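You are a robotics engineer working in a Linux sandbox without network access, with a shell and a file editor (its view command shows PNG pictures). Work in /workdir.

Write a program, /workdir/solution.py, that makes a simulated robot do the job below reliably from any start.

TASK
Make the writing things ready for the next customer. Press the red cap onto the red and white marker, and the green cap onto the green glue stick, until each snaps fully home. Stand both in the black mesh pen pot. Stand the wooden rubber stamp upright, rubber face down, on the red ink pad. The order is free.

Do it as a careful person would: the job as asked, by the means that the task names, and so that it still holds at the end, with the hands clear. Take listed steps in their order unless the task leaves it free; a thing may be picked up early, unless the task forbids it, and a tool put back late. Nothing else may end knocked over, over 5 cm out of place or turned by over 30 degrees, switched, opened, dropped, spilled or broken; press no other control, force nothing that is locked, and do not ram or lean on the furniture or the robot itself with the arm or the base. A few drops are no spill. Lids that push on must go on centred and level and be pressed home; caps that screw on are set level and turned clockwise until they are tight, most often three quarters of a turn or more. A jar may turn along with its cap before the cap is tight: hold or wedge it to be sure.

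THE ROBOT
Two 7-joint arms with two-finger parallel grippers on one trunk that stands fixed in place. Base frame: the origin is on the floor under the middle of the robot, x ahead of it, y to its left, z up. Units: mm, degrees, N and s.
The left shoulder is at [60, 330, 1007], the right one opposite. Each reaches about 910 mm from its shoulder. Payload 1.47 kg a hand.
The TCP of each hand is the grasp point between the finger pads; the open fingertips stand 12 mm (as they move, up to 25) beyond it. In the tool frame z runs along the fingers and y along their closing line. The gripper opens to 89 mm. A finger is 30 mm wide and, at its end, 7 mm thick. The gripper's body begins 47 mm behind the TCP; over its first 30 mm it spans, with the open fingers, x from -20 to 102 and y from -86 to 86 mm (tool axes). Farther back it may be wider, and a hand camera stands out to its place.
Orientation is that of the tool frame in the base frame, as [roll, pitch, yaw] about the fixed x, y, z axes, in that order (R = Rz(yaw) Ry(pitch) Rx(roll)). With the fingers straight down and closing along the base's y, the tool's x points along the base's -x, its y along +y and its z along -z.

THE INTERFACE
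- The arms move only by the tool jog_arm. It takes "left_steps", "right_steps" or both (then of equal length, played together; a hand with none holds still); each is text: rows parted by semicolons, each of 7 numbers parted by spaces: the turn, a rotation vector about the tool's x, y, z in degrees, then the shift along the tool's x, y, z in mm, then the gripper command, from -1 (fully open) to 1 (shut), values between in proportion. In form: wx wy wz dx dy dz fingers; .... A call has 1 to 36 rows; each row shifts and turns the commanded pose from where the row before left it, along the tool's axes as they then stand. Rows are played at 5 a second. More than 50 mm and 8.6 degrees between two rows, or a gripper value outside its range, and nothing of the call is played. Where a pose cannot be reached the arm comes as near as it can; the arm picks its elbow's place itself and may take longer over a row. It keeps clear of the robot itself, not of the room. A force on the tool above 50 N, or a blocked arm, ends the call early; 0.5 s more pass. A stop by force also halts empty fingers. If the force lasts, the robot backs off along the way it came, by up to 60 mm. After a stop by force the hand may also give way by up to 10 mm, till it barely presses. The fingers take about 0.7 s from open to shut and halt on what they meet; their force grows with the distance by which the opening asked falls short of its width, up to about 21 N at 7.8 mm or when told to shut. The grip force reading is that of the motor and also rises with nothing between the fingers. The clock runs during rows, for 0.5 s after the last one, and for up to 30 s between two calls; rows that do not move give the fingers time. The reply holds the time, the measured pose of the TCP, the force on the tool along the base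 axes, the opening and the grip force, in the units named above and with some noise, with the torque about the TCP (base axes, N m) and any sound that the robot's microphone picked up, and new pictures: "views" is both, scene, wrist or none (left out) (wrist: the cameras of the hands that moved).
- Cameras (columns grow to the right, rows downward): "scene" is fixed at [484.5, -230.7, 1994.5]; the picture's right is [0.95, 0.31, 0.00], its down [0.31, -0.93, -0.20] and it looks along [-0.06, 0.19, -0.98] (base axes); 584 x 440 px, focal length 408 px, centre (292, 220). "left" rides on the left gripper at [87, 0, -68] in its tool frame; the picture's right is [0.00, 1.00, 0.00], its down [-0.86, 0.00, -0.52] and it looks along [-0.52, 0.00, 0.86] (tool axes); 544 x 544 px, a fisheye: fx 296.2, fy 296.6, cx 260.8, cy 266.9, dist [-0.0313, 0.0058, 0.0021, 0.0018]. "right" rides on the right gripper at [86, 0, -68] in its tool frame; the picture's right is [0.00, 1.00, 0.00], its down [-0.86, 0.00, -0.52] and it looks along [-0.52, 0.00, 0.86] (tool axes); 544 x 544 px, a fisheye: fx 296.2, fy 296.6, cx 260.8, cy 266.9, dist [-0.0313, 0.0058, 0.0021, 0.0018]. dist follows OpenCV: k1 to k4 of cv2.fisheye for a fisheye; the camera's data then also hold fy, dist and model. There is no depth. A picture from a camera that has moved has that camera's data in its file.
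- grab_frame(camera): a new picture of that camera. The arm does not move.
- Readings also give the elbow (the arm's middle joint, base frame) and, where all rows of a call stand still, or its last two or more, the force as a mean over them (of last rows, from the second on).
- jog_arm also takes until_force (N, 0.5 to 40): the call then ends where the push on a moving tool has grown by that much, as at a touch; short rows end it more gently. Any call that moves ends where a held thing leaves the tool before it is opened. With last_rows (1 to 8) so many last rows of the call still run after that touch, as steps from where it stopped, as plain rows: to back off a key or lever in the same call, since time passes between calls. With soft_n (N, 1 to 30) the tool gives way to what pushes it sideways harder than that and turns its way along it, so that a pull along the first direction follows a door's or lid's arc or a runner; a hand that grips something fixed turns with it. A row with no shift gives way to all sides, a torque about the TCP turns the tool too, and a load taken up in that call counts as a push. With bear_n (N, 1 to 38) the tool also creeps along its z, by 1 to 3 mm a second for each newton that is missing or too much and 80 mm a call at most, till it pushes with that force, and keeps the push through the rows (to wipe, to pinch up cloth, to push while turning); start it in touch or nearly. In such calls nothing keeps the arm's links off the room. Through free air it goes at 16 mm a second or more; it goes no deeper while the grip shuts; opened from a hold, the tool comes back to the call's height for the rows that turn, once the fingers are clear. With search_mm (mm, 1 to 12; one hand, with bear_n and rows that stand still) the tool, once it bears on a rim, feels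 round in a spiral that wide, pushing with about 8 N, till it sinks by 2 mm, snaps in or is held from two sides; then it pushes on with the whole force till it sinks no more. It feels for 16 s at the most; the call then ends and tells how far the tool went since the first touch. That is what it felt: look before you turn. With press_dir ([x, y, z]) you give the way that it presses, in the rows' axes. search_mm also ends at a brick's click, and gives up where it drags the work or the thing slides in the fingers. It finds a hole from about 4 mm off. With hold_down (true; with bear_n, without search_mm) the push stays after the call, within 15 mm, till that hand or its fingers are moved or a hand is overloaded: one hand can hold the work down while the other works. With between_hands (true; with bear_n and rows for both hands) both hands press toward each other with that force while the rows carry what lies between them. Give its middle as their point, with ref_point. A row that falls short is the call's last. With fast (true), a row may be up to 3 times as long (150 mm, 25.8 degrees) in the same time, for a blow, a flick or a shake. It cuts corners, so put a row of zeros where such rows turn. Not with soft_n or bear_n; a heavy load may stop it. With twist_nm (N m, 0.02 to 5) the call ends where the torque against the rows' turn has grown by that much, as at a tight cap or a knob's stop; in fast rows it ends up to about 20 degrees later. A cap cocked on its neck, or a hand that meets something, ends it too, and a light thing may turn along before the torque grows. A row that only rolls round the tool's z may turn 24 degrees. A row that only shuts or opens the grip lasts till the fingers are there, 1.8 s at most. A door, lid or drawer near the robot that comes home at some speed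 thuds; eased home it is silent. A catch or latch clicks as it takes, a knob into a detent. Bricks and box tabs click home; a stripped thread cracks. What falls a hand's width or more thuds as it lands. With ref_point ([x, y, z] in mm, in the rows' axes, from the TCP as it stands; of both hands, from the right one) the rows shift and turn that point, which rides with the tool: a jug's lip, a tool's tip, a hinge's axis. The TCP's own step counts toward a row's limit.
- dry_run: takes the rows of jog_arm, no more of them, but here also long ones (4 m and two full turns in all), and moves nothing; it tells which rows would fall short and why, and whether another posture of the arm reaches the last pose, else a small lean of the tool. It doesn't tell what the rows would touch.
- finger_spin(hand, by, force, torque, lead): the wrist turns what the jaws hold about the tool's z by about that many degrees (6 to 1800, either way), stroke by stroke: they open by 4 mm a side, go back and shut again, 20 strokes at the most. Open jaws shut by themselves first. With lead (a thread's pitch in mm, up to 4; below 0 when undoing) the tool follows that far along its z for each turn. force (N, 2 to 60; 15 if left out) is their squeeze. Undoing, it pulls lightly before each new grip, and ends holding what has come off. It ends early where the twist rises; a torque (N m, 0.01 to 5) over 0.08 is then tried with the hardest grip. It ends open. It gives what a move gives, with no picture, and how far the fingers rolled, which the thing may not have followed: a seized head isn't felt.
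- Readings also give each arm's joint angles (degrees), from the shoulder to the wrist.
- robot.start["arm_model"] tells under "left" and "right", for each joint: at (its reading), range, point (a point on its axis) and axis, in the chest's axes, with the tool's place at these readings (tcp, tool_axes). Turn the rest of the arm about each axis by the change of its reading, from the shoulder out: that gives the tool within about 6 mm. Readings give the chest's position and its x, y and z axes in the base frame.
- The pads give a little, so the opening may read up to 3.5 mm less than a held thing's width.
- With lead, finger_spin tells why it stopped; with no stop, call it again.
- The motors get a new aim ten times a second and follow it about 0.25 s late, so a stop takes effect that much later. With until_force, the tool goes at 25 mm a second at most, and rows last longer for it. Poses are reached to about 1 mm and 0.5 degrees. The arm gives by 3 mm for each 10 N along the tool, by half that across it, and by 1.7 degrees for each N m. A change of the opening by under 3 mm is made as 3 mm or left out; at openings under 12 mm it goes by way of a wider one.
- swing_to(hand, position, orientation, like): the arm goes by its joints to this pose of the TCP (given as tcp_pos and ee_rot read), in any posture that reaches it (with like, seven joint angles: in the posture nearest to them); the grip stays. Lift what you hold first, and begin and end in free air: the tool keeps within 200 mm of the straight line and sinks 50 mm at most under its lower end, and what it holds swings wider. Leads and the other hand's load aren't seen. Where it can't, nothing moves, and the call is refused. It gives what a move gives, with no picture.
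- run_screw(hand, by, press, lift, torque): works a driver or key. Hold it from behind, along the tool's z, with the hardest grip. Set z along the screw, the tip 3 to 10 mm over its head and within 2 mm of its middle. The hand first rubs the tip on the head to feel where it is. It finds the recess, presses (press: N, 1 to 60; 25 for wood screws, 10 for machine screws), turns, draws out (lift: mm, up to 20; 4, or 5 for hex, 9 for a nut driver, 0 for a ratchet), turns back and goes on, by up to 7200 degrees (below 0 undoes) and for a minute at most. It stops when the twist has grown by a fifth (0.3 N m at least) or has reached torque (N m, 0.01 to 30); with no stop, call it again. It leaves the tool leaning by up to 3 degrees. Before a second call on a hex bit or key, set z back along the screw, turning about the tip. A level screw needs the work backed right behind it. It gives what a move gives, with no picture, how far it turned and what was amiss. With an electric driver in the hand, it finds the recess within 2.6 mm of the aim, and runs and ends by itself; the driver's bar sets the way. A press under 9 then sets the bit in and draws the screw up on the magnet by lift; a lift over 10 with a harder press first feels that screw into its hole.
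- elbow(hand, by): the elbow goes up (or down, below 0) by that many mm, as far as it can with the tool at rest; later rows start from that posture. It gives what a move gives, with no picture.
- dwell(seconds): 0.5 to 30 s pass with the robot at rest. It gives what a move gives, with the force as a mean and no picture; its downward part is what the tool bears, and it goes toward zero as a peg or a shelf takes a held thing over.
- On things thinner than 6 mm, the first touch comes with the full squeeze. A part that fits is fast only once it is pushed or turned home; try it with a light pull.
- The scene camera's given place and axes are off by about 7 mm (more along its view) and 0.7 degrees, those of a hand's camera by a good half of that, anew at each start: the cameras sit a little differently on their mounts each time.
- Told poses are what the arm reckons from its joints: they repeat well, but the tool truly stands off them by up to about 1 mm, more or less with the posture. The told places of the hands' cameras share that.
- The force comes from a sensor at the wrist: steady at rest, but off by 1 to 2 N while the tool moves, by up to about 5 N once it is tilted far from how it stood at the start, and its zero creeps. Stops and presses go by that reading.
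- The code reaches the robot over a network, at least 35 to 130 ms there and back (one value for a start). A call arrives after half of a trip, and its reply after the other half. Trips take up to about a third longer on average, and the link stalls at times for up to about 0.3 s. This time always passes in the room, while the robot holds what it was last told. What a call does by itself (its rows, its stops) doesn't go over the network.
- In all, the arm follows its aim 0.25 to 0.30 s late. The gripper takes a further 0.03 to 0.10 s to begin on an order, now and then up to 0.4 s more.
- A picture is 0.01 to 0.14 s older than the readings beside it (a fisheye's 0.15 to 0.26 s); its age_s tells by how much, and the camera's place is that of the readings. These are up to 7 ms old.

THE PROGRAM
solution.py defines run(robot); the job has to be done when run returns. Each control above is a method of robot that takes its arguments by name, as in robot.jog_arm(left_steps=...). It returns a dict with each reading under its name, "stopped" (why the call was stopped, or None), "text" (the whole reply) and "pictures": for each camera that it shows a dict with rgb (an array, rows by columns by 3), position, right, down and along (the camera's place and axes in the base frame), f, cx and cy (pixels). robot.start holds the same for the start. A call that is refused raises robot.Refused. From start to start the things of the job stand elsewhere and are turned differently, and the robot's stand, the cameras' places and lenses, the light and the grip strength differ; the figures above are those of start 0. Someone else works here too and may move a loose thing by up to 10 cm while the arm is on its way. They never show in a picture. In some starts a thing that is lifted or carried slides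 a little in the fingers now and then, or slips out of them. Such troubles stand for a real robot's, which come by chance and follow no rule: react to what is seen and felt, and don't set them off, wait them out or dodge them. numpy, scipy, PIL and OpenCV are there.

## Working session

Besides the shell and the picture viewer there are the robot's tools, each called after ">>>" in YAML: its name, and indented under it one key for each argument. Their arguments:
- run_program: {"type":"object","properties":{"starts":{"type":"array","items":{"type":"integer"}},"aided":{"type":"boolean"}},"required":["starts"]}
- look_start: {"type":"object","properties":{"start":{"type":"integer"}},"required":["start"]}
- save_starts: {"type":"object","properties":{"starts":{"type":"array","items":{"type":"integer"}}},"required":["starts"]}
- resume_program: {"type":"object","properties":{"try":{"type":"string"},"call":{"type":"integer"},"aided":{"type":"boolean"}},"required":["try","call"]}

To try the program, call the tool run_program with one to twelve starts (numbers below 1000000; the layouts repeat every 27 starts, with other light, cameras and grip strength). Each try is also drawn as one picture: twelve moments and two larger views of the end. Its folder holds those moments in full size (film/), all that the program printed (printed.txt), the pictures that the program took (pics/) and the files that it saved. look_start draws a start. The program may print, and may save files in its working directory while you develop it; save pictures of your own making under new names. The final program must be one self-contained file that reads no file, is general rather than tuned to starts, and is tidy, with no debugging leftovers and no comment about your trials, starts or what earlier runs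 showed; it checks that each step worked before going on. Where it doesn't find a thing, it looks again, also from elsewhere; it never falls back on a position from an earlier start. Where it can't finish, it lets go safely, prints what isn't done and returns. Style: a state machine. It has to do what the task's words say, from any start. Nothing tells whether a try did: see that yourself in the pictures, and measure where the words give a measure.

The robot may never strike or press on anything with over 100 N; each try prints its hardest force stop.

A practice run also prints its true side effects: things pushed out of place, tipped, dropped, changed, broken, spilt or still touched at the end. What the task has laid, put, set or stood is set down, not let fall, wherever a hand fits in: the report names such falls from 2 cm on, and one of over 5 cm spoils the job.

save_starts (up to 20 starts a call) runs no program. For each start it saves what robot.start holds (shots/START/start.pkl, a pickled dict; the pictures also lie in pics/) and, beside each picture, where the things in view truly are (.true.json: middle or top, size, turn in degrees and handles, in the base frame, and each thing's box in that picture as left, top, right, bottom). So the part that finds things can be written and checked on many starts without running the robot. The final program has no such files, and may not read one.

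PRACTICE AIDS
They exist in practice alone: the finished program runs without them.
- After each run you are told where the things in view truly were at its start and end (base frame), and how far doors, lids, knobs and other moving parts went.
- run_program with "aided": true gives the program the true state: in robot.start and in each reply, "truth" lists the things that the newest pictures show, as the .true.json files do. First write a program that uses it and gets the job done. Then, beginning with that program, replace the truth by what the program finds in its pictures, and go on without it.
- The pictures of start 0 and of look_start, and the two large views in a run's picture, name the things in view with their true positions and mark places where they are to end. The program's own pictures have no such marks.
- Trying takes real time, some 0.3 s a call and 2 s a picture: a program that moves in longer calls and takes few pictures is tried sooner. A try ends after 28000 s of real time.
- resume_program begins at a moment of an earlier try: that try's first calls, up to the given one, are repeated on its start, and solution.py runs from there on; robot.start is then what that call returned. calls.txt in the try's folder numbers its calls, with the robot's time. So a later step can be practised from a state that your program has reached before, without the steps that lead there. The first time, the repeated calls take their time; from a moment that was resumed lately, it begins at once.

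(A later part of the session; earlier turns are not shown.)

```bash
cd /workdir && ls && cat src/a_motion.py src/c_room.py
```

```text
base.py
dcam.py
dev_list.py
exp1.py
exp2.py
exp3.py
exp4.py
exp5.py
exp6.py
mont.py
pics
runs
shots
solution.py
src
start0
t.py
v
import itertools
from dataclasses import dataclass, replace

import cv2
import numpy as np
from scipy import ndimage
from scipy.spatial import cKDTree
from scipy.spatial.transform import Rotation

UP = np.array([0.0, 0.0, 1.0])


class Retry(Exception):
    """A step did not work; the job goes on from a fresh look."""


# --------------------------------------------------------------------------
# Geometry
# --------------------------------------------------------------------------

def wrap(angle, period=360.0):
    return (angle + period / 2) % period - period / 2


def unit(v):
    return v / np.maximum(np.linalg.norm(v, axis=-1, keepdims=True), 1e-9)


def heading(azimuth):
    a = np.radians(azimuth)
    return np.array([np.cos(a), np.sin(a), 0.0])


def bearing(v):
    return float(np.degrees(np.arctan2(v[1], v[0])))


def gap(a, b):
    """Distance between two points, seen from above."""
    return float(np.hypot(a[0] - b[0], a[1] - b[1]))


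def turn(rotvec):
    """Rotation matrix of a rotation vector in degrees."""
    return cv2.Rodrigues(np.radians(np.asarray(rotvec, float)))[0]


@dataclass(frozen=True)
class Pose:
    """A tool pose whose closing line is level.

    The camera sits on the side that `azimuth` names, and the fingers lean
    that way by `tilt` from straight down.
    """
    at: np.ndarray
    azimuth: float
    tilt: float

    @property
    def axes(self):
        ahead = heading(self.azimuth)
        c, s = np.cos(np.radians(self.tilt)), np.sin(np.radians(self.tilt))
        across = np.array([ahead[1], -ahead[0], 0.0])
        return np.column_stack([c * ahead + s * UP, across, s * ahead - c * UP])

    def moved(self, shift):
        return replace(self, at=self.at + shift)

    def raised(self, height):
        return self.moved(height * UP)

    def towards(self, other, part):
        return Pose(self.at + part * (other.at - self.at),
                    self.azimuth + part * (other.azimuth - self.azimuth),
                    self.tilt + part * (other.tilt - self.tilt))


def subdivide(path, mm, degrees):
    """The poses after the first of a path, in steps no larger than given."""
    poses = []
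    for a, b in zip(path, path[1:]):
        angle = np.hypot(b.azimuth - a.azimuth, b.tilt - a.tilt)
        steps = max(np.linalg.norm(b.at - a.at) / mm, angle / degrees)
        count = int(np.ceil(steps - 1e-6))
        poses += [a.towards(b, (i + 1) / count) for i in range(count)]
    return poses


# --------------------------------------------------------------------------
# The arms
# --------------------------------------------------------------------------

WIDE_OPEN = 89.0
FINGER_HALF_WIDTH = 15.0
WRIST_BEHIND, WRIST_ASIDE = 247.0, 76.0
UPPER_ARM, FOREARM = 298.0, 351.0
WRIST_NEAR, WRIST_FAR = 200.0, 636.0
MAX_ROLL = 150.0
MAX_ROWS = 36


def fingertip(opening):
    """How far the fingertips stand beyond the TCP at this opening."""
    return float(np.interp(opening, [0, 25, 45, 65, 89], [24.5, 24.2, 22.5, 19, 12]))


def gripper_spheres(opening):
    """The gripper as spheres (x, y, z, radius) in the tool frame."""
    tip, half = fingertip(opening), opening / 2
    knuckle = np.interp(opening, [0, 45, 89], [-44, -52, -70])
    spheres = [(93, 0, -81, 21), (55, 0, -110, 10), (-45, 0, -90, 19), (-45, 0, -112, 19),
               (0, 0, -69, 22), (0, 0, -175, 42), (0, 0, -215, 44), (0, 0, -255, 46)]
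    for s in (-1, 1):
        spheres += [(x, s * (half + 3.5), tip - 3.5, 3.5) for x in (-12, -4, 4, 12)]
        spheres += [(x, s * (half + 6.5), tip - z, 7.5) for x in (-8, 8) for z in (15, 27, 39)]
        spheres += [(0, s * (half + 13 + 31 * k), (1 - k) * (tip - 45) + k * knuckle, 9)
                    for k in (0, 0.33, 0.67, 1)]
        spheres += [(x, s * y, -57, 10) for x in (-12, 12) for y in (14, 42)]
        spheres += [(0, s * 30, -69, 22), (0, s * 22, -100, 30), (0, s * 14, -135, 37)]
    return np.array(spheres, float)


class Arm:
    """One arm: its readings, its commanded pose and its moves."""

    def __init__(self, robot, side):
        self.robot, self.side = robot, side
        self.reply = robot.start
        model = robot.start["arm_model"][side]
        chest = np.array(robot.start["chest axes"], float).T
        self.shoulder = chest @ model["point"][0] + robot.start["chest position"]
        self.outward = np.sign(self.shoulder[1])
        self.asked_opening = WIDE_OPEN
        roll = model["at"][-1] * model["axis"][-1][2]
        self._adopt_reading(self.radial(self.frame[0]) + roll)

    # Readings

    @property
    def frame(self):
        """Measured position and axes of the tool."""
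        angles = self.reply[self.side + "_ee_rot"]
        return (np.array(self.reply[self.side + "_tcp_pos"], float),
                Rotation.from_euler("xyz", angles, degrees=True).as_matrix())

    @property
    def opening(self):
        return self.reply[self.side + "_grip_width"]

    @property
    def force(self):
        now = self.reply[self.side + "_contact_force"]
        return np.array(self.reply.get(self.side + "_mean force", now), float)

    def _adopt_reading(self, near_azimuth):
        """Take the measured pose for the commanded one."""
        at, axes = self.frame
        azimuth = near_azimuth + wrap(bearing(axes[:, 1]) + 90 - near_azimuth)
        self.pose = Pose(at, azimuth, float(np.degrees(np.arctan2(axes[2, 0], -axes[2, 2]))))
        self._axes = axes

    # Reach

    def radial(self, point):
        return bearing(point - self.shoulder)

    def facing(self, at, azimuth, tilt):
        """A pose whose azimuth is counted the way the wrist can roll to it."""
        radial = self.radial(at)
        return Pose(np.array(at, float), radial + wrap(azimuth - radial), float(tilt))

    def wrist(self, pose):
        along = pose.axes[:, 2]
        out = heading(self.radial(pose.at))
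        return pose.at - WRIST_BEHIND * along - WRIST_ASIDE * unit(out - (out @ along) * along)

    def reaches(self, pose, spare=0.0):
        wrist = self.wrist(pose) - self.shoulder
        return (WRIST_NEAR <= np.linalg.norm(wrist) <= WRIST_FAR - spare
                and wrist @ heading(self.radial(pose.at)) > 70
                and abs(pose.azimuth - self.radial(pose.at)) <= MAX_ROLL)

    def within_reach(self, pose):
        """The pose, drawn towards the shoulder as far as the arm's length demands."""
        while (np.linalg.norm(self.wrist(pose) - self.shoulder) > WRIST_FAR
               and gap(pose.at, self.shoulder) > 300):
            pose = pose.moved(-5 * heading(self.radial(pose.at)))
        return pose

    def spheres(self, pose, in_tool):
        """Spheres that ride with the tool, and those of the arm, in the base frame."""
        wrist = self.wrist(pose)
        length = min(np.linalg.norm(wrist - self.shoulder), UPPER_ARM + FOREARM - 1)
        line = unit(wrist - self.shoulder)
        foot = (UPPER_ARM ** 2 - FOREARM ** 2 + length ** 2) / (2 * length)
        rise = np.sqrt(max(UPPER_ARM ** 2 - foot ** 2, 0.0))
        elbow = self.shoulder + foot * line + rise * unit(UP - line[2] * line)
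        links = [(*(wrist + k * (elbow - wrist)), 52) for k in np.linspace(0, 1, 6)]
        hand = np.column_stack([in_tool[:, :3] @ pose.axes.T + pose.at, in_tool[:, 3]])
        return np.vstack([hand, links])

    def can_follow(self, path):
        """Whether the controller would follow this path from the present pose."""
        poses = subdivide([self.pose, *path], 400, 40)[:MAX_ROWS]
        if not poses:
            return True
        try:
            reply = self.robot.dry_run(**{self.side + "_steps": self._rows(poses)})
        except self.robot.Refused:
            return False
        return self.side + " hand would fall short" not in reply

    # Moves

    def _rows(self, poses):
        at, axes, rows = self.pose.at, self._axes, []
        grip = np.clip(1 - 2 * self.asked_opening / WIDE_OPEN, -1, 1)
        for pose in poses:
            spin = Rotation.from_matrix(axes.T @ pose.axes).as_rotvec(degrees=True)
            rows.append(" ".join(f"{v:.3f}" for v in (*spin, *axes.T @ (pose.at - at), grip)))
            at, axes = pose.at, pose.axes
        return "; ".join(rows)

    def _play(self, poses, **options):
        """Play one row a pose; returns why the arm stopped early, or None."""
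        for first in range(0, len(poses), MAX_ROWS):
            part = poses[first:first + MAX_ROWS]
            self.reply = self.robot.jog_arm(**{self.side + "_steps": self._rows(part)}, **options)
            stopped = self.reply["stopped"]
            if stopped:
                at = self.frame[0]
                line = subdivide([self.pose, *part], 1.0, 0.5) or [self.pose]
                nearest = min(line, key=lambda pose: self._miss(pose))
                self._adopt_reading(nearest.azimuth)
                if np.linalg.norm(nearest.at - at) < 2.5 and "as was asked" in stopped:
                    self.pose = replace(nearest, at=nearest.at + (at[2] - nearest.at[2]) * UP)
                    self._axes = self.pose.axes
                return stopped
            self.pose, self._axes = part[-1], part[-1].axes
        return None

    def _miss(self, pose):
        """How far the tool is from a pose, a degree counting as a millimetre."""
        at, axes = self.frame
        cosine = np.clip((np.trace(axes.T @ pose.axes) - 1) / 2, -1, 1)
        return np.linalg.norm(at - pose.at) + np.degrees(np.arccos(cosine))

    def move(self, *path, step=40.0):
        """Move through free air along a path and come to rest at its end."""
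        poses = subdivide([self.pose, *path], step, 7.5)
        if len(poses) > 1:
            poses.insert(0, self.pose.towards(poses[0], 0.35))
            poses.insert(-1, poses[-2].towards(poses[-1], 0.65))
        stopped = self._play(poses + [path[-1]])
        if stopped:
            raise Retry(f"the {self.side} arm stopped: {stopped}")
        if self._miss(self.pose) > 8:
            self._adopt_reading(self.pose.azimuth)
            raise Retry(f"the {self.side} arm fell short")

    def settle(self, pose):
        """Move to a pose close by and take out what the arm misses it by."""
        self.move(pose, step=15)
        for _ in range(2):
            miss = self.frame[0] - pose.at
            if np.linalg.norm(miss) < 0.4:
                break
            self.pose = pose.moved(miss)
            self.move(pose)

    def feel_down(self, depth, force=3.0, step=4.0):
        """Go straight down until something is touched; returns whether it was."""
        poses = subdivide([self.pose, self.pose.raised(-depth)], step, 7.5)
        stopped = self._play(poses, until_force=force)
        if stopped and "as was asked" not in stopped:
            raise Retry(f"the {self.side} arm stopped: {stopped}")
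        return bool(stopped)

    def push(self, shift):
        """Shift the commanded pose while the tool bears on something."""
        poses = subdivide([self.pose, self.pose.moved(shift)], 5.0, 7.5)
        stopped = self._play(poses + [poses[-1]] * 2)
        if stopped:
            raise Retry(f"the {self.side} arm stopped: {stopped}")

    def grip(self, opening):
        """Drive the fingers to an opening and give them time to get there."""
        self.asked_opening = opening
        self._play([self.pose] * 3)
class Room:
    """What a hand has to keep clear of."""

    def __init__(self, table, solid, clutter):
        self.table = table
        self.solid = cKDTree(solid) if len(solid) else None
        self.clutter = cKDTree(clutter) if len(clutter) else None

    def clearance(self, arm, poses, in_tool):
        """Least distances to the job's things and to the clutter along these poses."""
        spheres = np.vstack([arm.spheres(pose, in_tool) for pose in poses])
        result = []
        for tree in (self.solid, self.clutter):
            if tree is None:
                result.append(100.0)
            else:
                distance = tree.query(spheres[:, :3], distance_upper_bound=110)[0]
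                result.append(min(100.0, float(np.min(distance - spheres[:, 3]))))
        return result

    def route(self, arm, start, goal, in_tool):
        """The lowest path over everything from one pose to another."""
        best, best_room = None, -np.inf
        lowest = min(start.at[2], goal.at[2])
        for level in np.arange(lowest, max(self.table + 330, lowest + 1), 20):
            via = [arm.within_reach(pose.raised(max(level - pose.at[2], 0))) for pose in (start, goal)]
            room = min(self.clearance(arm, subdivide(via, 15, 8) + via[:1], in_tool))
            if room > best_room + 1:
                best, best_room = [*via, goal], room
            if room >= 20:
                break
        return best
```

```bash
cd /workdir && cat exp5.py && cat exp6.py && cat dcam.py mont.py && ls runs
```

```text
import pickle
LOG=[]
SHAPE={'marker':(9,127),'glue stick':(12.5,89),'marker cap':(9,45),'glue stick cap':(12.5,31),'pen pot':(40,98),'rubber stamp':(32,78),'ink pad':(65,14),'ink pad lid':(60,45),'tumbler':(40,92),'desk bell':(42,60)}
class Spy:
    def __init__(s,robot):
        s.r=robot; s.start=robot.start; s.Refused=robot.Refused; s.T={}; s.note(robot.start,'start',{})
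    def note(s,r,name,kw):
        for t in r.get('truth',[]):
            o=s.T.get(t['name'])
            if o and t['name'] in SHAPE and np.linalg.norm(np.array(o['centre'])-t['centre'])>4 and t['name'] not in s.held:
                print('   MOVED',t['name'],o['centre'],t['centre'],t.get('yaw'),t.get('tilt'),'t',r.get('time_s'),r.get('left_tcp_pos'),r.get('right_tcp_pos'))
            s.T[t['name']]=t
        if r.get('stopped') and 'as was asked' not in r['stopped']: print('   STOP',r['stopped'])
        if r.get('heard'): print('   HEARD',r['heard'])
        if s.held and 'time_s' in r:
            h=s.hand; p=np.array(r[h+'_tcp_pos']); R=Rotation.from_euler('xyz',r[h+'_ee_rot'],degrees=True).as_matrix()
            t=s.T[s.held[0]]; rel=R.T@(np.array(t['centre'])-p)
            if s.rel is not None and np.linalg.norm(rel-s.rel)>1.8: print('   SLID',s.held,np.round(s.rel,1),np.round(rel,1),'tilt',t['tilt'],'w',r[h+'_grip_width'],'t',r['time_s'],p)
            if s.rel is None or np.linalg.norm(rel-s.rel)>1.8: s.rel=rel
    held=();rel=None
    def hold(s,hand,*names): s.hand=hand; s.held=names; s.rel=None
    def __getattr__(s,n):
        def f(**kw):
            r=getattr(s.r,n)(**kw); s.note(r,n,kw); return r
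        return f
    def foot(s,n):
        t=s.T[n]; return np.array([*t['centre'][:2],910.0])
def room(S,without=()):
    pts=[]
    for n,(r,h) in SHAPE.items():
        if n in S.T and n not in without:
            t=S.T[n]; c=t['centre']
            z0,z1=t.get('foot_top_z',(910,955))
            if n=='marker' and t['tilt']>45: r=60
            pts+=[(c[0]+r*k*np.cos(a),c[1]+r*k*np.sin(a),z) for a in np.arange(0,6.28,0.2) for z in np.linspace(z0,z1,12) for k in (0.5,1)]
    return Room(910,np.array(pts),[])
def shot(S,arm,tag,cam=None):
    r=S.grab_frame(camera=cam or arm.side)
    LOG.append(dict(tag=tag,cam=cam or arm.side,pic=r['pictures'][cam or arm.side],truth=dict(S.T),reply={k:v for k,v in r.items() if k not in('pictures','truth','text')},last={k:v for k,v in arm.reply.items() if k not in('pictures','truth','text')}))
def go(S,arm,goal,load=0,without=()):
    sp=gripper_spheres(max(arm.opening,0))
    if load: sp=np.vstack([sp,[(*(np.array([0,0,12])+arm.pose.axes.T@(-UP*d)),30 if 'rubber stamp' in without else 12) for d in np.linspace(0,load-10,5)]])
    arm.move(*room(S,without).route(arm,arm.pose,goal,sp))
def pinch(arm,pt,az,tilt):
    p=arm.facing(pt,az,tilt); return p.moved(-12*p.axes[:,2])
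def choose(S,arms,src,dst,w,without,up=(45,45),turn_by=None):
    rm=room(S,without); out=[]
    for arm in arms:
        for tilt in (0,12,24,36,48,58,66):
            ends=[]
            for pt,u in zip((src,dst),up):
                c=[]
                for rel in range(-150,151,15):
                    if tilt and abs(rel)>60: continue
                    p=pinch(arm,pt,arm.radial(pt)+rel,tilt)
                    if arm.reaches(p) and arm.reaches(p.raised(u)):
                        cl=min(rm.clearance(arm,[p,p.raised(20)],gripper_spheres(w)))
                        c.append((abs(rel)*0.05+max(0,20-cl)*3,p))
                ends.append(c)
            for (c1,p1),(c2,p2) in itertools.product(*ends):
                mis=0 if turn_by is None else max(0,abs(wrap(p2.azimuth-p1.azimuth-turn_by,180))-10)*0.5
                out.append((c1+c2+tilt*0.5+mis,arm,p1,p2))
    out.sort(key=lambda c:c[0]); c=out[0]
    print('  choose',round(c[0],1),c[1].side,c[2],c[3])
    return c[1:]
def park(S,arm):
    go(S,arm,arm.facing([400,430*arm.outward,1250],15*arm.outward,31))
def use(S,arms,arm):
    for a in arms:
        if a is not arm and gap(a.pose.at,[400,430*a.outward])>5: park(S,a)
def pick(S,arm,name,p,w,names=()):
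    arm.asked_opening=WIDE_OPEN
    f0=np.array(S.T[name]['centre'])
    go(S,arm,p.raised(50))
    shot(S,arm,'hover '+name)
    d=np.array(S.T[name]['centre'])-f0
    if np.linalg.norm(d)>3: raise Retry('moved')
    arm.grip(w); arm.move(p,step=20); shot(S,arm,'at '+name)
    d=np.array(S.T[name]['centre'])-f0
    if np.linalg.norm(d)>3: arm.move(p.raised(60)); raise Retry('moved')
    arm.grip(0); print('  width',arm.opening)
    S.hold(arm.side,name,*names); arm.grip(0)
    arm.move(p.raised(25),step=15); shot(S,arm,'held '+name)
def drop(S,arm,w,up=60):
    S.hold(None); arm.grip(w); arm.move(arm.pose.raised(up),step=20)
def stamp(S,arms):
    k=S.foot('rubber stamp')+61*UP; d=S.foot('ink pad')+(14+61)*UP
    arm,p1,p2=choose(S,arms,k,d,55,['rubber stamp'],(70,60),S.T['ink pad']['yaw']-S.T['rubber stamp']['yaw'])
    use(S,arms,arm); pick(S,arm,'rubber stamp',p1,55)
    go(S,arm,p2.raised(45),61,['rubber stamp']); shot(S,arm,'over pad')
    arm.move(p2.raised(12).moved(S.foot('ink pad')+75*UP-d)); t=arm.feel_down(25); print('  touch',t,arm.frame[0][2]-p2.at[2])
    drop(S,arm,55); shot(S,arm,'stamp done')
def cap(S,arms,name,h,top,seat,pin,w):
    c=S.foot(name+' cap')+pin*UP; d=S.foot(name)+(seat+pin)*UP
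    arm,p1,p2=choose(S,arms,c,d,w,[name,name+' cap'],(50,top-seat+15))
    use(S,arms,arm); pick(S,arm,name+' cap',p1,w)
    go(S,arm,p2.raised(top-seat+22),pin,[name+' cap']); shot(S,arm,'over '+name)
    off=S.foot(name)-S.foot(name+' cap'); arm.settle(arm.pose.moved(off-10*UP)); shot(S,arm,'over2 '+name)
    S.hold(arm.side,name+' cap')
    t=arm.feel_down(top-seat+35); print('  touch',t,arm.frame[0][2]-p2.at[2],S.T[name+' cap']['foot_top_z'])
    drop(S,arm,w,45); shot(S,arm,'capped '+name)
    arm.grip(0)
    t=S.foot(name)+(seat+h+12)*UP; p=arm.pose; tip=24.5*p.axes[:,2]-(15*p.axes[:,0] if p.tilt>3 else 0)
    arm.settle(replace(p,at=t-tip)); arm.feel_down(25); z0=arm.frame[0][2]
    for i in range(14):
        arm.push(-2.5*UP)
        if arm.reply.get('heard') or arm.force[2]>42: break
    print('  pressed',arm.force,arm.frame[0][2]-z0,S.T[name+' cap']['foot_top_z'])
    arm.push((2.5*i+8)*UP); arm.move(arm.pose.raised(30)); arm.grip(89); shot(S,arm,'pressed '+name)
def pot(S,arms,name,L,pin,w,off):
    c=S.foot(name)+(L-pin)*UP; P=S.foot('pen pot'); d=P+(7+L-pin)*UP
    arm,p1,p2=choose(S,arms,c,d,w,[name,name+' cap','pen pot','glue stick','glue stick cap'],(40,105))
    use(S,arms,arm); pick(S,arm,name+' cap',p1,w,[name])
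    o=-9*heading(p2.azimuth) if off is None else -20*unit(S.foot('glue stick')-P)
    go(S,arm,p2.moved(o).raised(108),L-pin,[name,name+' cap']); shot(S,arm,'over pot '+name)
    arm.move(arm.pose.moved(S.foot('pen pot')-P)); arm.move(arm.pose.raised(-15)); t=arm.feel_down(110,step=5); print('  touch',t,arm.frame[0][2]-p2.at[2],S.T[name]['foot_top_z'])
    drop(S,arm,w-14); shot(S,arm,'in pot '+name)
def stand(S,arms):
    arm=arms[0]; use(S,arms,arm); t=S.T['marker']; az=t['yaw']+90; c=np.array(t['centre'])
    if t['tilt']<20: return
    p=Pose(c+heading(az)*(63.5-62-6.7)+20.4*UP,az,45)
    pick(S,arm,'marker',p,42)
    rm=room(S,['marker']); best=[]
    for x in range(380,560,30):
        for y in range(0,330,30):
            for rel in range(-90,91,30):
                q=arm.facing([x,y,978.7],arm.radial(np.array([x,y,0]))+rel,-45)
                if arm.reaches(q.moved(50*heading(q.azimuth)+50*UP)) and (az==0 or x>y+420):
                    sp=np.vstack([gripper_spheres(60),[(-10,0,30,70)]])
                    best.append((gap(q.at,c)*0.05+abs(rel)*0.05+max(0,30-min(rm.clearance(arm,[q],sp))),q))
    q=min(best,key=lambda b:b[0])[1]; print('  stand',q)
    arm.move(p.raised(110)); arm.move(q.raised(100)); arm.move(q.raised(15)); shot(S,arm,'upright marker')
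    t=arm.feel_down(35,2,3); print('  touch',t,arm.frame[0][2]-q.at[2],S.T['marker']['tilt'])
    S.hold(None); arm.grip(45); arm.move(arm.pose.moved(50*heading(q.azimuth)+50*UP),step=15); shot(S,arm,'stood marker'); arm.move(arm.within_reach(arm.pose.raised(70)))
def survey(S,arms,tag):
    for a in arms: a.asked_opening=89; park(S,a); shot(S,a,tag+' park')
    shot(S,arms[0],tag,'scene')
    for a in arms:
        for p,t in (([680,230*a.outward,1190],38),([470,90*a.outward,1200],31)):
            p=np.array(p,float); a.move(a.facing(p,a.radial(p)*0.5,t)); shot(S,a,tag)
        park(S,a)
def run(robot):
    S=Spy(robot); arms=[Arm(S,'left'),Arm(S,'right')]
    try:
        survey(S,arms,'survey')
        for f in (lambda:stamp(S,arms),lambda:cap(S,arms,'glue stick',31,89,67.5,23,48),lambda:pot(S,arms,'glue stick',97,7,48,None),
                  lambda:stand(S,arms),lambda:cap(S,arms,'marker',45,127,91.3,30,42),lambda:pot(S,arms,'marker',135,16,42,1)):
            for k in range(2):
                try:
                    print('STEP',arms[0].reply['time_s'],arms[1].reply['time_s']); f(); break
                except (Retry,IndexError,ValueError) as e:
                    print('RETRY',repr(e)); S.hold(None)
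                    for a in arms:
                        a.grip(50)
                        try: a.move(a.within_reach(a.pose.raised(max(0,1130-a.pose.at[2])+1))); a.grip(89); shot(S,a,'retry')
                        except Retry as e: print(e)
                    if 'moved' not in str(e): break
        survey(S,arms,'final')
    finally:
        pickle.dump(LOG,open('log.pkl','wb'))
        for n in SHAPE:
            if n in S.T: print('END',n,S.T[n]['centre'],S.T[n].get('yaw'),S.T[n].get('tilt'))
import pickle
LOG=[]
SHAPE={'marker':(9,127),'glue stick':(12.5,89),'marker cap':(9,45),'glue stick cap':(12.5,31),'pen pot':(40,98),'rubber stamp':(32,78),'ink pad':(65,14),'ink pad lid':(60,45),'tumbler':(40,92),'desk bell':(42,60)}
class Spy:
    def __init__(s,robot):
        s.r=robot; s.start=robot.start; s.Refused=robot.Refused; s.T={}; s.note(robot.start,'start',{})
    def note(s,r,name,kw):
        for t in r.get('truth',[]):
            o=s.T.get(t['name'])
            if o and t['name'] in SHAPE and np.linalg.norm(np.array(o['centre'])-t['centre'])>4 and t['name'] not in s.held:
                print('   MOVED',t['name'],o['centre'],t['centre'],t.get('yaw'),t.get('tilt'),'t',r.get('time_s'),r.get('left_tcp_pos'),r.get('right_tcp_pos'))
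            s.T[t['name']]=t
        if r.get('stopped') and 'as was asked' not in r['stopped']: print('   STOP',r['stopped'])
        if r.get('heard'): print('   HEARD',r['heard'])
        if s.held and 'time_s' in r:
            h=s.hand; p=np.array(r[h+'_tcp_pos']); R=Rotation.from_euler('xyz',r[h+'_ee_rot'],degrees=True).as_matrix()
            t=s.T[s.held[0]]; rel=R.T@(np.array(t['centre'])-p)
            if s.rel is not None and np.linalg.norm(rel-s.rel)>1.8: print('   SLID',s.held,np.round(s.rel,1),np.round(rel,1),'tilt',t['tilt'],'w',r[h+'_grip_width'],'t',r['time_s'],p)
            if s.rel is None or np.linalg.norm(rel-s.rel)>1.8: s.rel=rel
    held=();rel=None
    def hold(s,hand,*names): s.hand=hand; s.held=names; s.rel=None
    def __getattr__(s,n):
        def f(**kw):
            r=getattr(s.r,n)(**kw); s.note(r,n,kw); return r
        return f
    def foot(s,n):
        t=s.T[n]; return np.array([*t['centre'][:2],910.0])
def room(S,without=()):
    pts=[]
    for n,(r,h) in SHAPE.items():
        if n in S.T and n not in without:
            t=S.T[n]; c=t['centre']
            z0,z1=t.get('foot_top_z',(910,955))
            if n=='marker' and t['tilt']>45: r=60
            pts+=[(c[0]+r*k*np.cos(a),c[1]+r*k*np.sin(a),z) for a in np.arange(0,6.28,0.2) for z in np.linspace(z0,z1,12) for k in (0.5,1)]
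    return Room(910,np.array(pts),[])
def shot(S,arm,tag,cam=None):
    r=S.grab_frame(camera=cam or arm.side)
    LOG.append(dict(tag=tag,cam=cam or arm.side,pic=r['pictures'][cam or arm.side],truth=dict(S.T),reply={k:v for k,v in r.items() if k not in('pictures','truth','text')},last={k:v for k,v in arm.reply.items() if k not in('pictures','truth','text')}))
def go(S,arm,goal,load=0,without=()):
    sp=gripper_spheres(max(arm.opening,0))
    if load: sp=np.vstack([sp,[(*(np.array([0,0,12])+arm.pose.axes.T@(-UP*d)),30 if 'rubber stamp' in without else 12) for d in np.linspace(0,load-10,5)]])
    arm.move(*room(S,without).route(arm,arm.pose,goal,sp))
def pinch(arm,pt,az,tilt):
    p=arm.facing(pt,az,tilt); return p.moved(-12*p.axes[:,2])
def choose(S,arms,src,dst,w,without,up=(45,45),turn_by=None):
    rm=room(S,without); out=[]
    for arm in arms:
        for tilt in (0,12,24,36,48,58,66):
            ends=[]
            for pt,u in zip((src,dst),up):
                c=[]
                for rel in range(-150,151,15):
                    if tilt and abs(rel)>60: continue
                    p=pinch(arm,pt,arm.radial(pt)+rel,tilt)
                    if arm.reaches(p) and arm.reaches(p.raised(u)):
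                        cl=min(rm.clearance(arm,[p,p.raised(20)],gripper_spheres(w)))
                        c.append((abs(rel)*0.05+max(0,20-cl)*3,p))
                ends.append(c)
            for (c1,p1),(c2,p2) in itertools.product(*ends):
                mis=0 if turn_by is None else max(0,abs(wrap(p2.azimuth-p1.azimuth-turn_by,180))-10)*0.5
                out.append((c1+c2+tilt*0.5+mis,arm,p1,p2))
    out.sort(key=lambda c:c[0]); c=out[0]
    print('  choose',round(c[0],1),c[1].side,c[2],c[3])
    return c[1:]
def park(S,arm):
    go(S,arm,arm.facing([400,430*arm.outward,1250],15*arm.outward,31))
def use(S,arms,arm):
    for a in arms:
        if a is not arm and gap(a.pose.at,[400,430*a.outward])>5: park(S,a)
def pick(S,arm,name,p,w,names=()):
    arm.asked_opening=WIDE_OPEN
    f0=np.array(S.T[name]['centre'])
    go(S,arm,p.raised(50))
    shot(S,arm,'hover '+name)
    d=np.array(S.T[name]['centre'])-f0
    if np.linalg.norm(d)>3: raise Retry('moved')
    arm.grip(w); arm.move(p,step=20); shot(S,arm,'at '+name)
    d=np.array(S.T[name]['centre'])-f0
    if np.linalg.norm(d)>3: arm.move(p.raised(60)); raise Retry('moved')
    arm.grip(0); print('  width',arm.opening)
    S.hold(arm.side,name,*names); arm.grip(0)
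    arm.move(p.raised(25),step=15); shot(S,arm,'held '+name)
def drop(S,arm,w,up=60):
    S.hold(None); arm.grip(w); arm.move(arm.pose.raised(up),step=20)
def stamp(S,arms):
    k=S.foot('rubber stamp')+61*UP; d=S.foot('ink pad')+(14+61)*UP
    arm,p1,p2=choose(S,arms,k,d,55,['rubber stamp'],(70,60),S.T['ink pad']['yaw']-S.T['rubber stamp']['yaw'])
    use(S,arms,arm); pick(S,arm,'rubber stamp',p1,55)
    go(S,arm,p2.raised(45),61,['rubber stamp']); shot(S,arm,'over pad')
    arm.move(p2.raised(12).moved(S.foot('ink pad')+75*UP-d)); t=arm.feel_down(25); print('  touch',t,arm.frame[0][2]-p2.at[2])
    drop(S,arm,55); shot(S,arm,'stamp done')
def cap(S,arms,name,h,top,seat,pin,w):
    c=S.foot(name+' cap')+pin*UP; d=S.foot(name)+(seat+pin)*UP
    arm,p1,p2=choose(S,arms,c,d,w,[name,name+' cap'],(50,top-seat+15))
    use(S,arms,arm); pick(S,arm,name+' cap',p1,w)
    go(S,arm,p2.raised(top-seat+22),pin,[name+' cap']); shot(S,arm,'over '+name)
    off=S.foot(name)-S.foot(name+' cap'); arm.settle(arm.pose.moved(off-10*UP)); shot(S,arm,'over2 '+name)
    S.hold(arm.side,name+' cap')
    t=arm.feel_down(top-seat+35); print('  touch',t,arm.frame[0][2]-p2.at[2],S.T[name+' cap']['foot_top_z'])
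    drop(S,arm,w,45); shot(S,arm,'capped '+name)
    arm.grip(0)
    t=S.foot(name)+(seat+h+12)*UP; p=arm.pose; tip=24.5*p.axes[:,2]-(15*p.axes[:,0] if p.tilt>3 else 0)
    arm.settle(replace(p,at=t-tip)); arm.feel_down(25); z0=arm.frame[0][2]
    for i in range(14):
        arm.push(-2.5*UP)
        if arm.reply.get('heard') or arm.force[2]>42: break
    print('  pressed',arm.force,arm.frame[0][2]-z0,S.T[name+' cap']['foot_top_z'])
    arm.push((2.5*i+8)*UP); arm.move(arm.pose.raised(30)); arm.grip(89); shot(S,arm,'pressed '+name)
def pot(S,arms,name,L,pin,w,off):
    c=S.foot(name)+(L-pin)*UP; P=S.foot('pen pot'); d=P+(7+L-pin)*UP
    arm,p1,p2=choose(S,arms,c,d,w,[name,name+' cap','pen pot','glue stick','glue stick cap'],(40,105))
    use(S,arms,arm); pick(S,arm,name+' cap',p1,w,[name])
    o=-9*heading(p2.azimuth) if off is None else -20*unit(S.foot('glue stick')-P)
    go(S,arm,p2.moved(o).raised(108),L-pin,[name,name+' cap']); shot(S,arm,'over pot '+name)
    arm.move(arm.pose.moved(S.foot('pen pot')-P)); arm.move(arm.pose.raised(-15)); t=arm.feel_down(110,step=5); print('  touch',t,arm.frame[0][2]-p2.at[2],S.T[name]['foot_top_z'])
    drop(S,arm,w-14); shot(S,arm,'in pot '+name)
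def stand(S,arms):
    arm=arms[0]; use(S,arms,arm); t=S.T['marker']; az=t['yaw']+90; c=np.array(t['centre'])
    if t['tilt']<20: return
    p=Pose(c+heading(az)*(63.5-62-6.7)+20.4*UP,az,45)
    pick(S,arm,'marker',p,42)
    rm=room(S,['marker']); best=[]
    for x in range(380,560,30):
        for y in range(0,330,30):
            for rel in range(-90,91,30):
                q=arm.facing([x,y,978.7],arm.radial(np.array([x,y,0]))+rel,-45)
                if arm.reaches(q.moved(50*heading(q.azimuth)+50*UP)) and (az==0 or x>y+420):
                    sp=np.vstack([gripper_spheres(60),[(-10,0,30,70)]])
                    best.append((gap(q.at,c)*0.05+abs(rel)*0.05+max(0,30-min(rm.clearance(arm,[q],sp))),q))
    q=min(best,key=lambda b:b[0])[1]; print('  stand',q)
    arm.move(p.raised(110)); arm.move(q.raised(100)); arm.move(q.raised(15)); shot(S,arm,'upright marker')
    t=arm.feel_down(35,2,3); print('  touch',t,arm.frame[0][2]-q.at[2],S.T['marker']['tilt'])
    S.hold(None); arm.grip(45); arm.move(arm.pose.moved(50*heading(q.azimuth)+50*UP),step=15); shot(S,arm,'stood marker'); arm.move(arm.within_reach(arm.pose.raised(70)))
def survey(S,arms,tag):
    for a in arms: a.asked_opening=89; park(S,a); shot(S,a,tag+' park')
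    shot(S,arms[0],tag,'scene')
    for a in arms:
        for p,t in (([680,230*a.outward,1190],38),([470,90*a.outward,1200],31)):
            p=np.array(p,float); a.move(a.facing(p,a.radial(p)*0.5,t)); shot(S,a,tag)
        park(S,a)

OUT=open('out.txt','w')
def print(*a):
    OUT.write(' '.join(str(x) for x in a)+'\n'); OUT.flush()
def hop(S,arms,name,top,step,pin,w,dia,offs):
    c=S.foot(name+' cap')+pin*UP; d=S.foot(name)+(step+pin)*UP
    arm,p1,p2=choose(S,arms,c,d,w,[name,name+' cap'],(50,top-step+15))
    use(S,arms,arm); pick(S,arm,name+' cap',p1,w)
    go(S,arm,p2.raised(top-step+15),pin,[name+' cap'])
    S.hold(arm.side,name+' cap'); S.held=()
    z=lambda: S.T[name+' cap']['foot_top_z'][0]-910
    arm.move(p2.raised(3))
    for ox,oy in offs:
        off=S.foot(name)-S.foot(name+' cap')
        q=arm.pose.moved(off+p2.axes[:,0]*ox+p2.axes[:,1]*oy+(step+1.5-z())*UP)
        arm.move(q); z0=z(); arm.grip(dia+4); res=[z0,z()]
        for k in range(3):
            if z()<step-4: break
            y=q.axes[:,1]*(3.5+k)
            arm._play([q.moved(y),q.moved(y),q.moved(-y),q.moved(-y),q.moved(y),q.moved(y),q.moved(-y),q.moved(-y),q]); res.append(z())
        print('RES',name,ox,oy,res,'SEATED' if z()<step-4 else 'STUCK',S.T[name]['centre'],S.T[name]['tilt'],S.T[name+' cap']['tilt'])
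        if S.T[name]['tilt']>10: return
        if z()>step-4: shot(S,arm,'stuck')
        arm.asked_opening=dia+12
        g=replace(p2,at=S.foot(name)+(z()+pin+12)*UP); arm.move(g); arm.grip(0); arm.move(g.raised(step+3-z()))
def run(robot):
    S=Spy(robot); arms=[Arm(S,'left'),Arm(S,'right')]
    offs=[(0,0),(1,0),(-1,0),(0,1),(0,-1),(1,1),(-1,-1),(2,0),(-2,0),(0,2),(0,-2),(1.5,-1.5),(-1.5,1.5),(0.5,0),(0,0.5),(1,0),(-1,0)]
    try:
        for a in arms: park(S,a)
        if S.T['marker']['centre'][0]>450:
            stand(S,arms); hop(S,arms,'marker',127,100,30,42,18,offs)
        else: hop(S,arms,'glue stick',89,76,23,48,25,offs)
    finally:
        pickle.dump(LOG,open('log.pkl','wb'))
import json,cv2,numpy as np
def load(f):
    d=json.load(open(f+'.json'))
    d={k:(np.array(v) if isinstance(v,list) else v) for k,v in d.items()}
    d['rgb']=cv2.imread(f+'.png')[:,:,::-1].copy()
    return d
def proj(c,P):
    Q=(np.asarray(P,float)-c['position'])@np.array([c['right'],c['down'],c['along']]).T
    if 'dist' not in c: return Q[...,:2]/Q[...,2:]*c['f']+[c['cx'],c['cy']]
    r=np.hypot(Q[...,0],Q[...,1]);t=np.arctan2(r,Q[...,2]);k=c['dist']
    td=t*(1+k[0]*t**2+k[1]*t**4+k[2]*t**6+k[3]*t**8)
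    return Q[...,:2]*(td/np.maximum(r,1e-9))[...,None]*[c['f'],c['fy']]+[c['cx'],c['cy']]
def ortho(c,o,u,v,ru,rv,s=5,grid=10):
    a=np.arange(ru[0],ru[1],1/s);b=np.arange(rv[0],rv[1],1/s)
    A,B=np.meshgrid(a,b)
    P=np.array(o,float)+A[...,None]*np.array(u,float)+B[...,None]*np.array(v,float)
    q=proj(c,P).astype(np.float32)
    im=cv2.remap(c['rgb'][:,:,::-1].copy(),q[...,0],q[...,1],cv2.INTER_CUBIC)
    if grid:
        for x in range(int(np.ceil(ru[0]/grid))*grid,ru[1],grid):
            for y in range(int(np.ceil(rv[0]/grid))*grid,rv[1],grid):
                cv2.circle(im,(int((x-ru[0])*s),int((y-rv[0])*s)),1,(255,0,0),-1)
        for y in range(int(np.ceil(rv[0]/grid))*grid,rv[1],grid): cv2.putText(im,str(y),(0,int((y-rv[0])*s)+4),0,0.4,(255,0,0),1)
    return im
import cv2,sys,numpy as np
def mont(files,out,cols=3,scale=1.0,crop=None):
    ims=[]
    for f in files:
        im=cv2.imread(f) if isinstance(f,str) else f
        if crop: im=im[crop[1]:crop[3],crop[0]:crop[2]]
        if scale!=1: im=cv2.resize(im,None,fx=scale,fy=scale,interpolation=cv2.INTER_CUBIC if scale>1 else cv2.INTER_AREA)
        im=np.ascontiguousarray(im)
        if isinstance(f,str): cv2.putText(im,f.split('/')[-1][:-4],(3,14),0,0.5,(255,0,255),1)
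        ims.append(im)
    H=max(i.shape[0] for i in ims);W=max(i.shape[1] for i in ims)
    ims=[cv2.copyMakeBorder(i,0,H-i.shape[0],0,W-i.shape[1],0) for i in ims]
    while len(ims)%cols: ims.append(np.zeros_like(ims[0]))
    cv2.imwrite(out,np.vstack([np.hstack(ims[r:r+cols]) for r in range(0,len(ims),cols)]))
if __name__=='__main__':
    import argparse
    a=argparse.ArgumentParser();a.add_argument('f',nargs='+');a.add_argument('-o',default='v/m.png');a.add_argument('-c',type=int,default=3);a.add_argument('-s',type=float,default=1);a.add_argument('-k',default=None)
    a=a.parse_args()
    mont(a.f,a.o,a.c,a.s,[int(x) for x in a.k.split(',')] if a.k else None)
003_start0
004_start0
005_start0
006_start0
007_start1
008_start1
009_start1
010_start1
010_start6
011_start1
011_start12
011_start13
011_start6
```

```bash
cd /workdir && ls runs/011_start12 runs/011_start12/film runs/011_start12/pics && cat runs/011_start12/out.txt && cut -c1-220 runs/011_start12/calls.txt | head -60
```

```text
runs/011_start12:
calls.txt
film
film.png
log.pkl
out.txt
pics
printed.txt
solution.py

runs/011_start12/film:
00_0s.png
01_7s.png
02_13s.png
03_20s.png
04_26s.png
05_32s.png
06_37s.png
07_43s.png
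08_49s.png
09_56s.png
10_63s.png
11_63s.png

runs/011_start12/pics:
000_left.json
000_left.png
000_right.json
000_right.png
000_scene.json
000_scene.png
006_left.json
006_left.png
010_left.json
010_left.png
014_left.json
014_left.png
020_left.json
020_left.png
025_left.json
025_left.png
028_left.json
028_left.png
032_left.json
032_left.png
037_left.json
037_left.png
  width 17.6
  stand Pose(at=array([410. , 210. , 978.7]), azimuth=11.093469456484002, tilt=-45.0)
  touch True -0.7000000000000455 0
   MOVED marker [389.0, 205.0, 973.0] [196.0, 209.0, 9.0] 90.0 90 t 35.1 [410.3, 210.2, 978.0] [400.0, -430.3, 1250.0]
   HEARD thud
  choose 0.0 left Pose(at=array([470., 300., 952.]), azimuth=-4.169003134220492, tilt=0.0) Pose(at=array([ 196.,  209., 1052.]), azimuth=-41.62621856219372, tilt=0.0)
  width 17.6
   MOVED marker cap [196.0, 209.0, 1074.0] [196.0, 209.0, 1035.0] -127.0 0 t 53.3 [196.6, 208.8, 1054.8] [400.0, -430.4, 1250.0]
   MOVED marker [196.0, 209.0, 9.0] [196.0, 218.0, 9.0] 90.0 90 t 55.6 [196.2, 209.2, 1053.0] [400.0, -430.3, 1250.0]
   HEARD thud, thud
   MOVED marker [196.0, 218.0, 9.0] [195.0, 260.0, 9.0] -90.0 90 t 58.0 [196.0, 208.8, 1053.0] [400.0, -430.3, 1250.0]
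RES marker 0 0 [100.0, 100.0, 100.0, 100.0, 100.0] STUCK [195.0, 260.0, 9.0] 90 0
1 6.6 s jog_arm
2 13.2 s jog_arm
3 16.4 s jog_arm
4 16.4 s grab_frame
5 18.0 s jog_arm
6 19.8 s jog_arm
7 19.9 s grab_frame
8 21.2 s jog_arm
9 22.4 s jog_arm
10 24.0 s jog_arm
11 24.1 s grab_frame
12 25.9 s jog_arm
13 29.7 s jog_arm
14 31.5 s jog_arm
15 31.5 s grab_frame
16 33.6 s jog_arm
17 35.1 s jog_arm
18 37.3 s jog_arm
19 37.4 s grab_frame
20 39.0 s jog_arm
21 41.6 s jog_arm
22 41.7 s grab_frame
23 43.3 s jog_arm
24 45.0 s jog_arm
25 45.1 s grab_frame
26 46.7 s jog_arm
27 47.9 s jog_arm
28 49.4 s jog_arm
29 49.5 s grab_frame
30 52.3 s jog_arm
31 53.3 s jog_arm
32 54.2 s jog_arm
33 55.6 s jog_arm
34 58.0 s jog_arm
35 60.4 s jog_arm
36 62.8 s jog_arm
```

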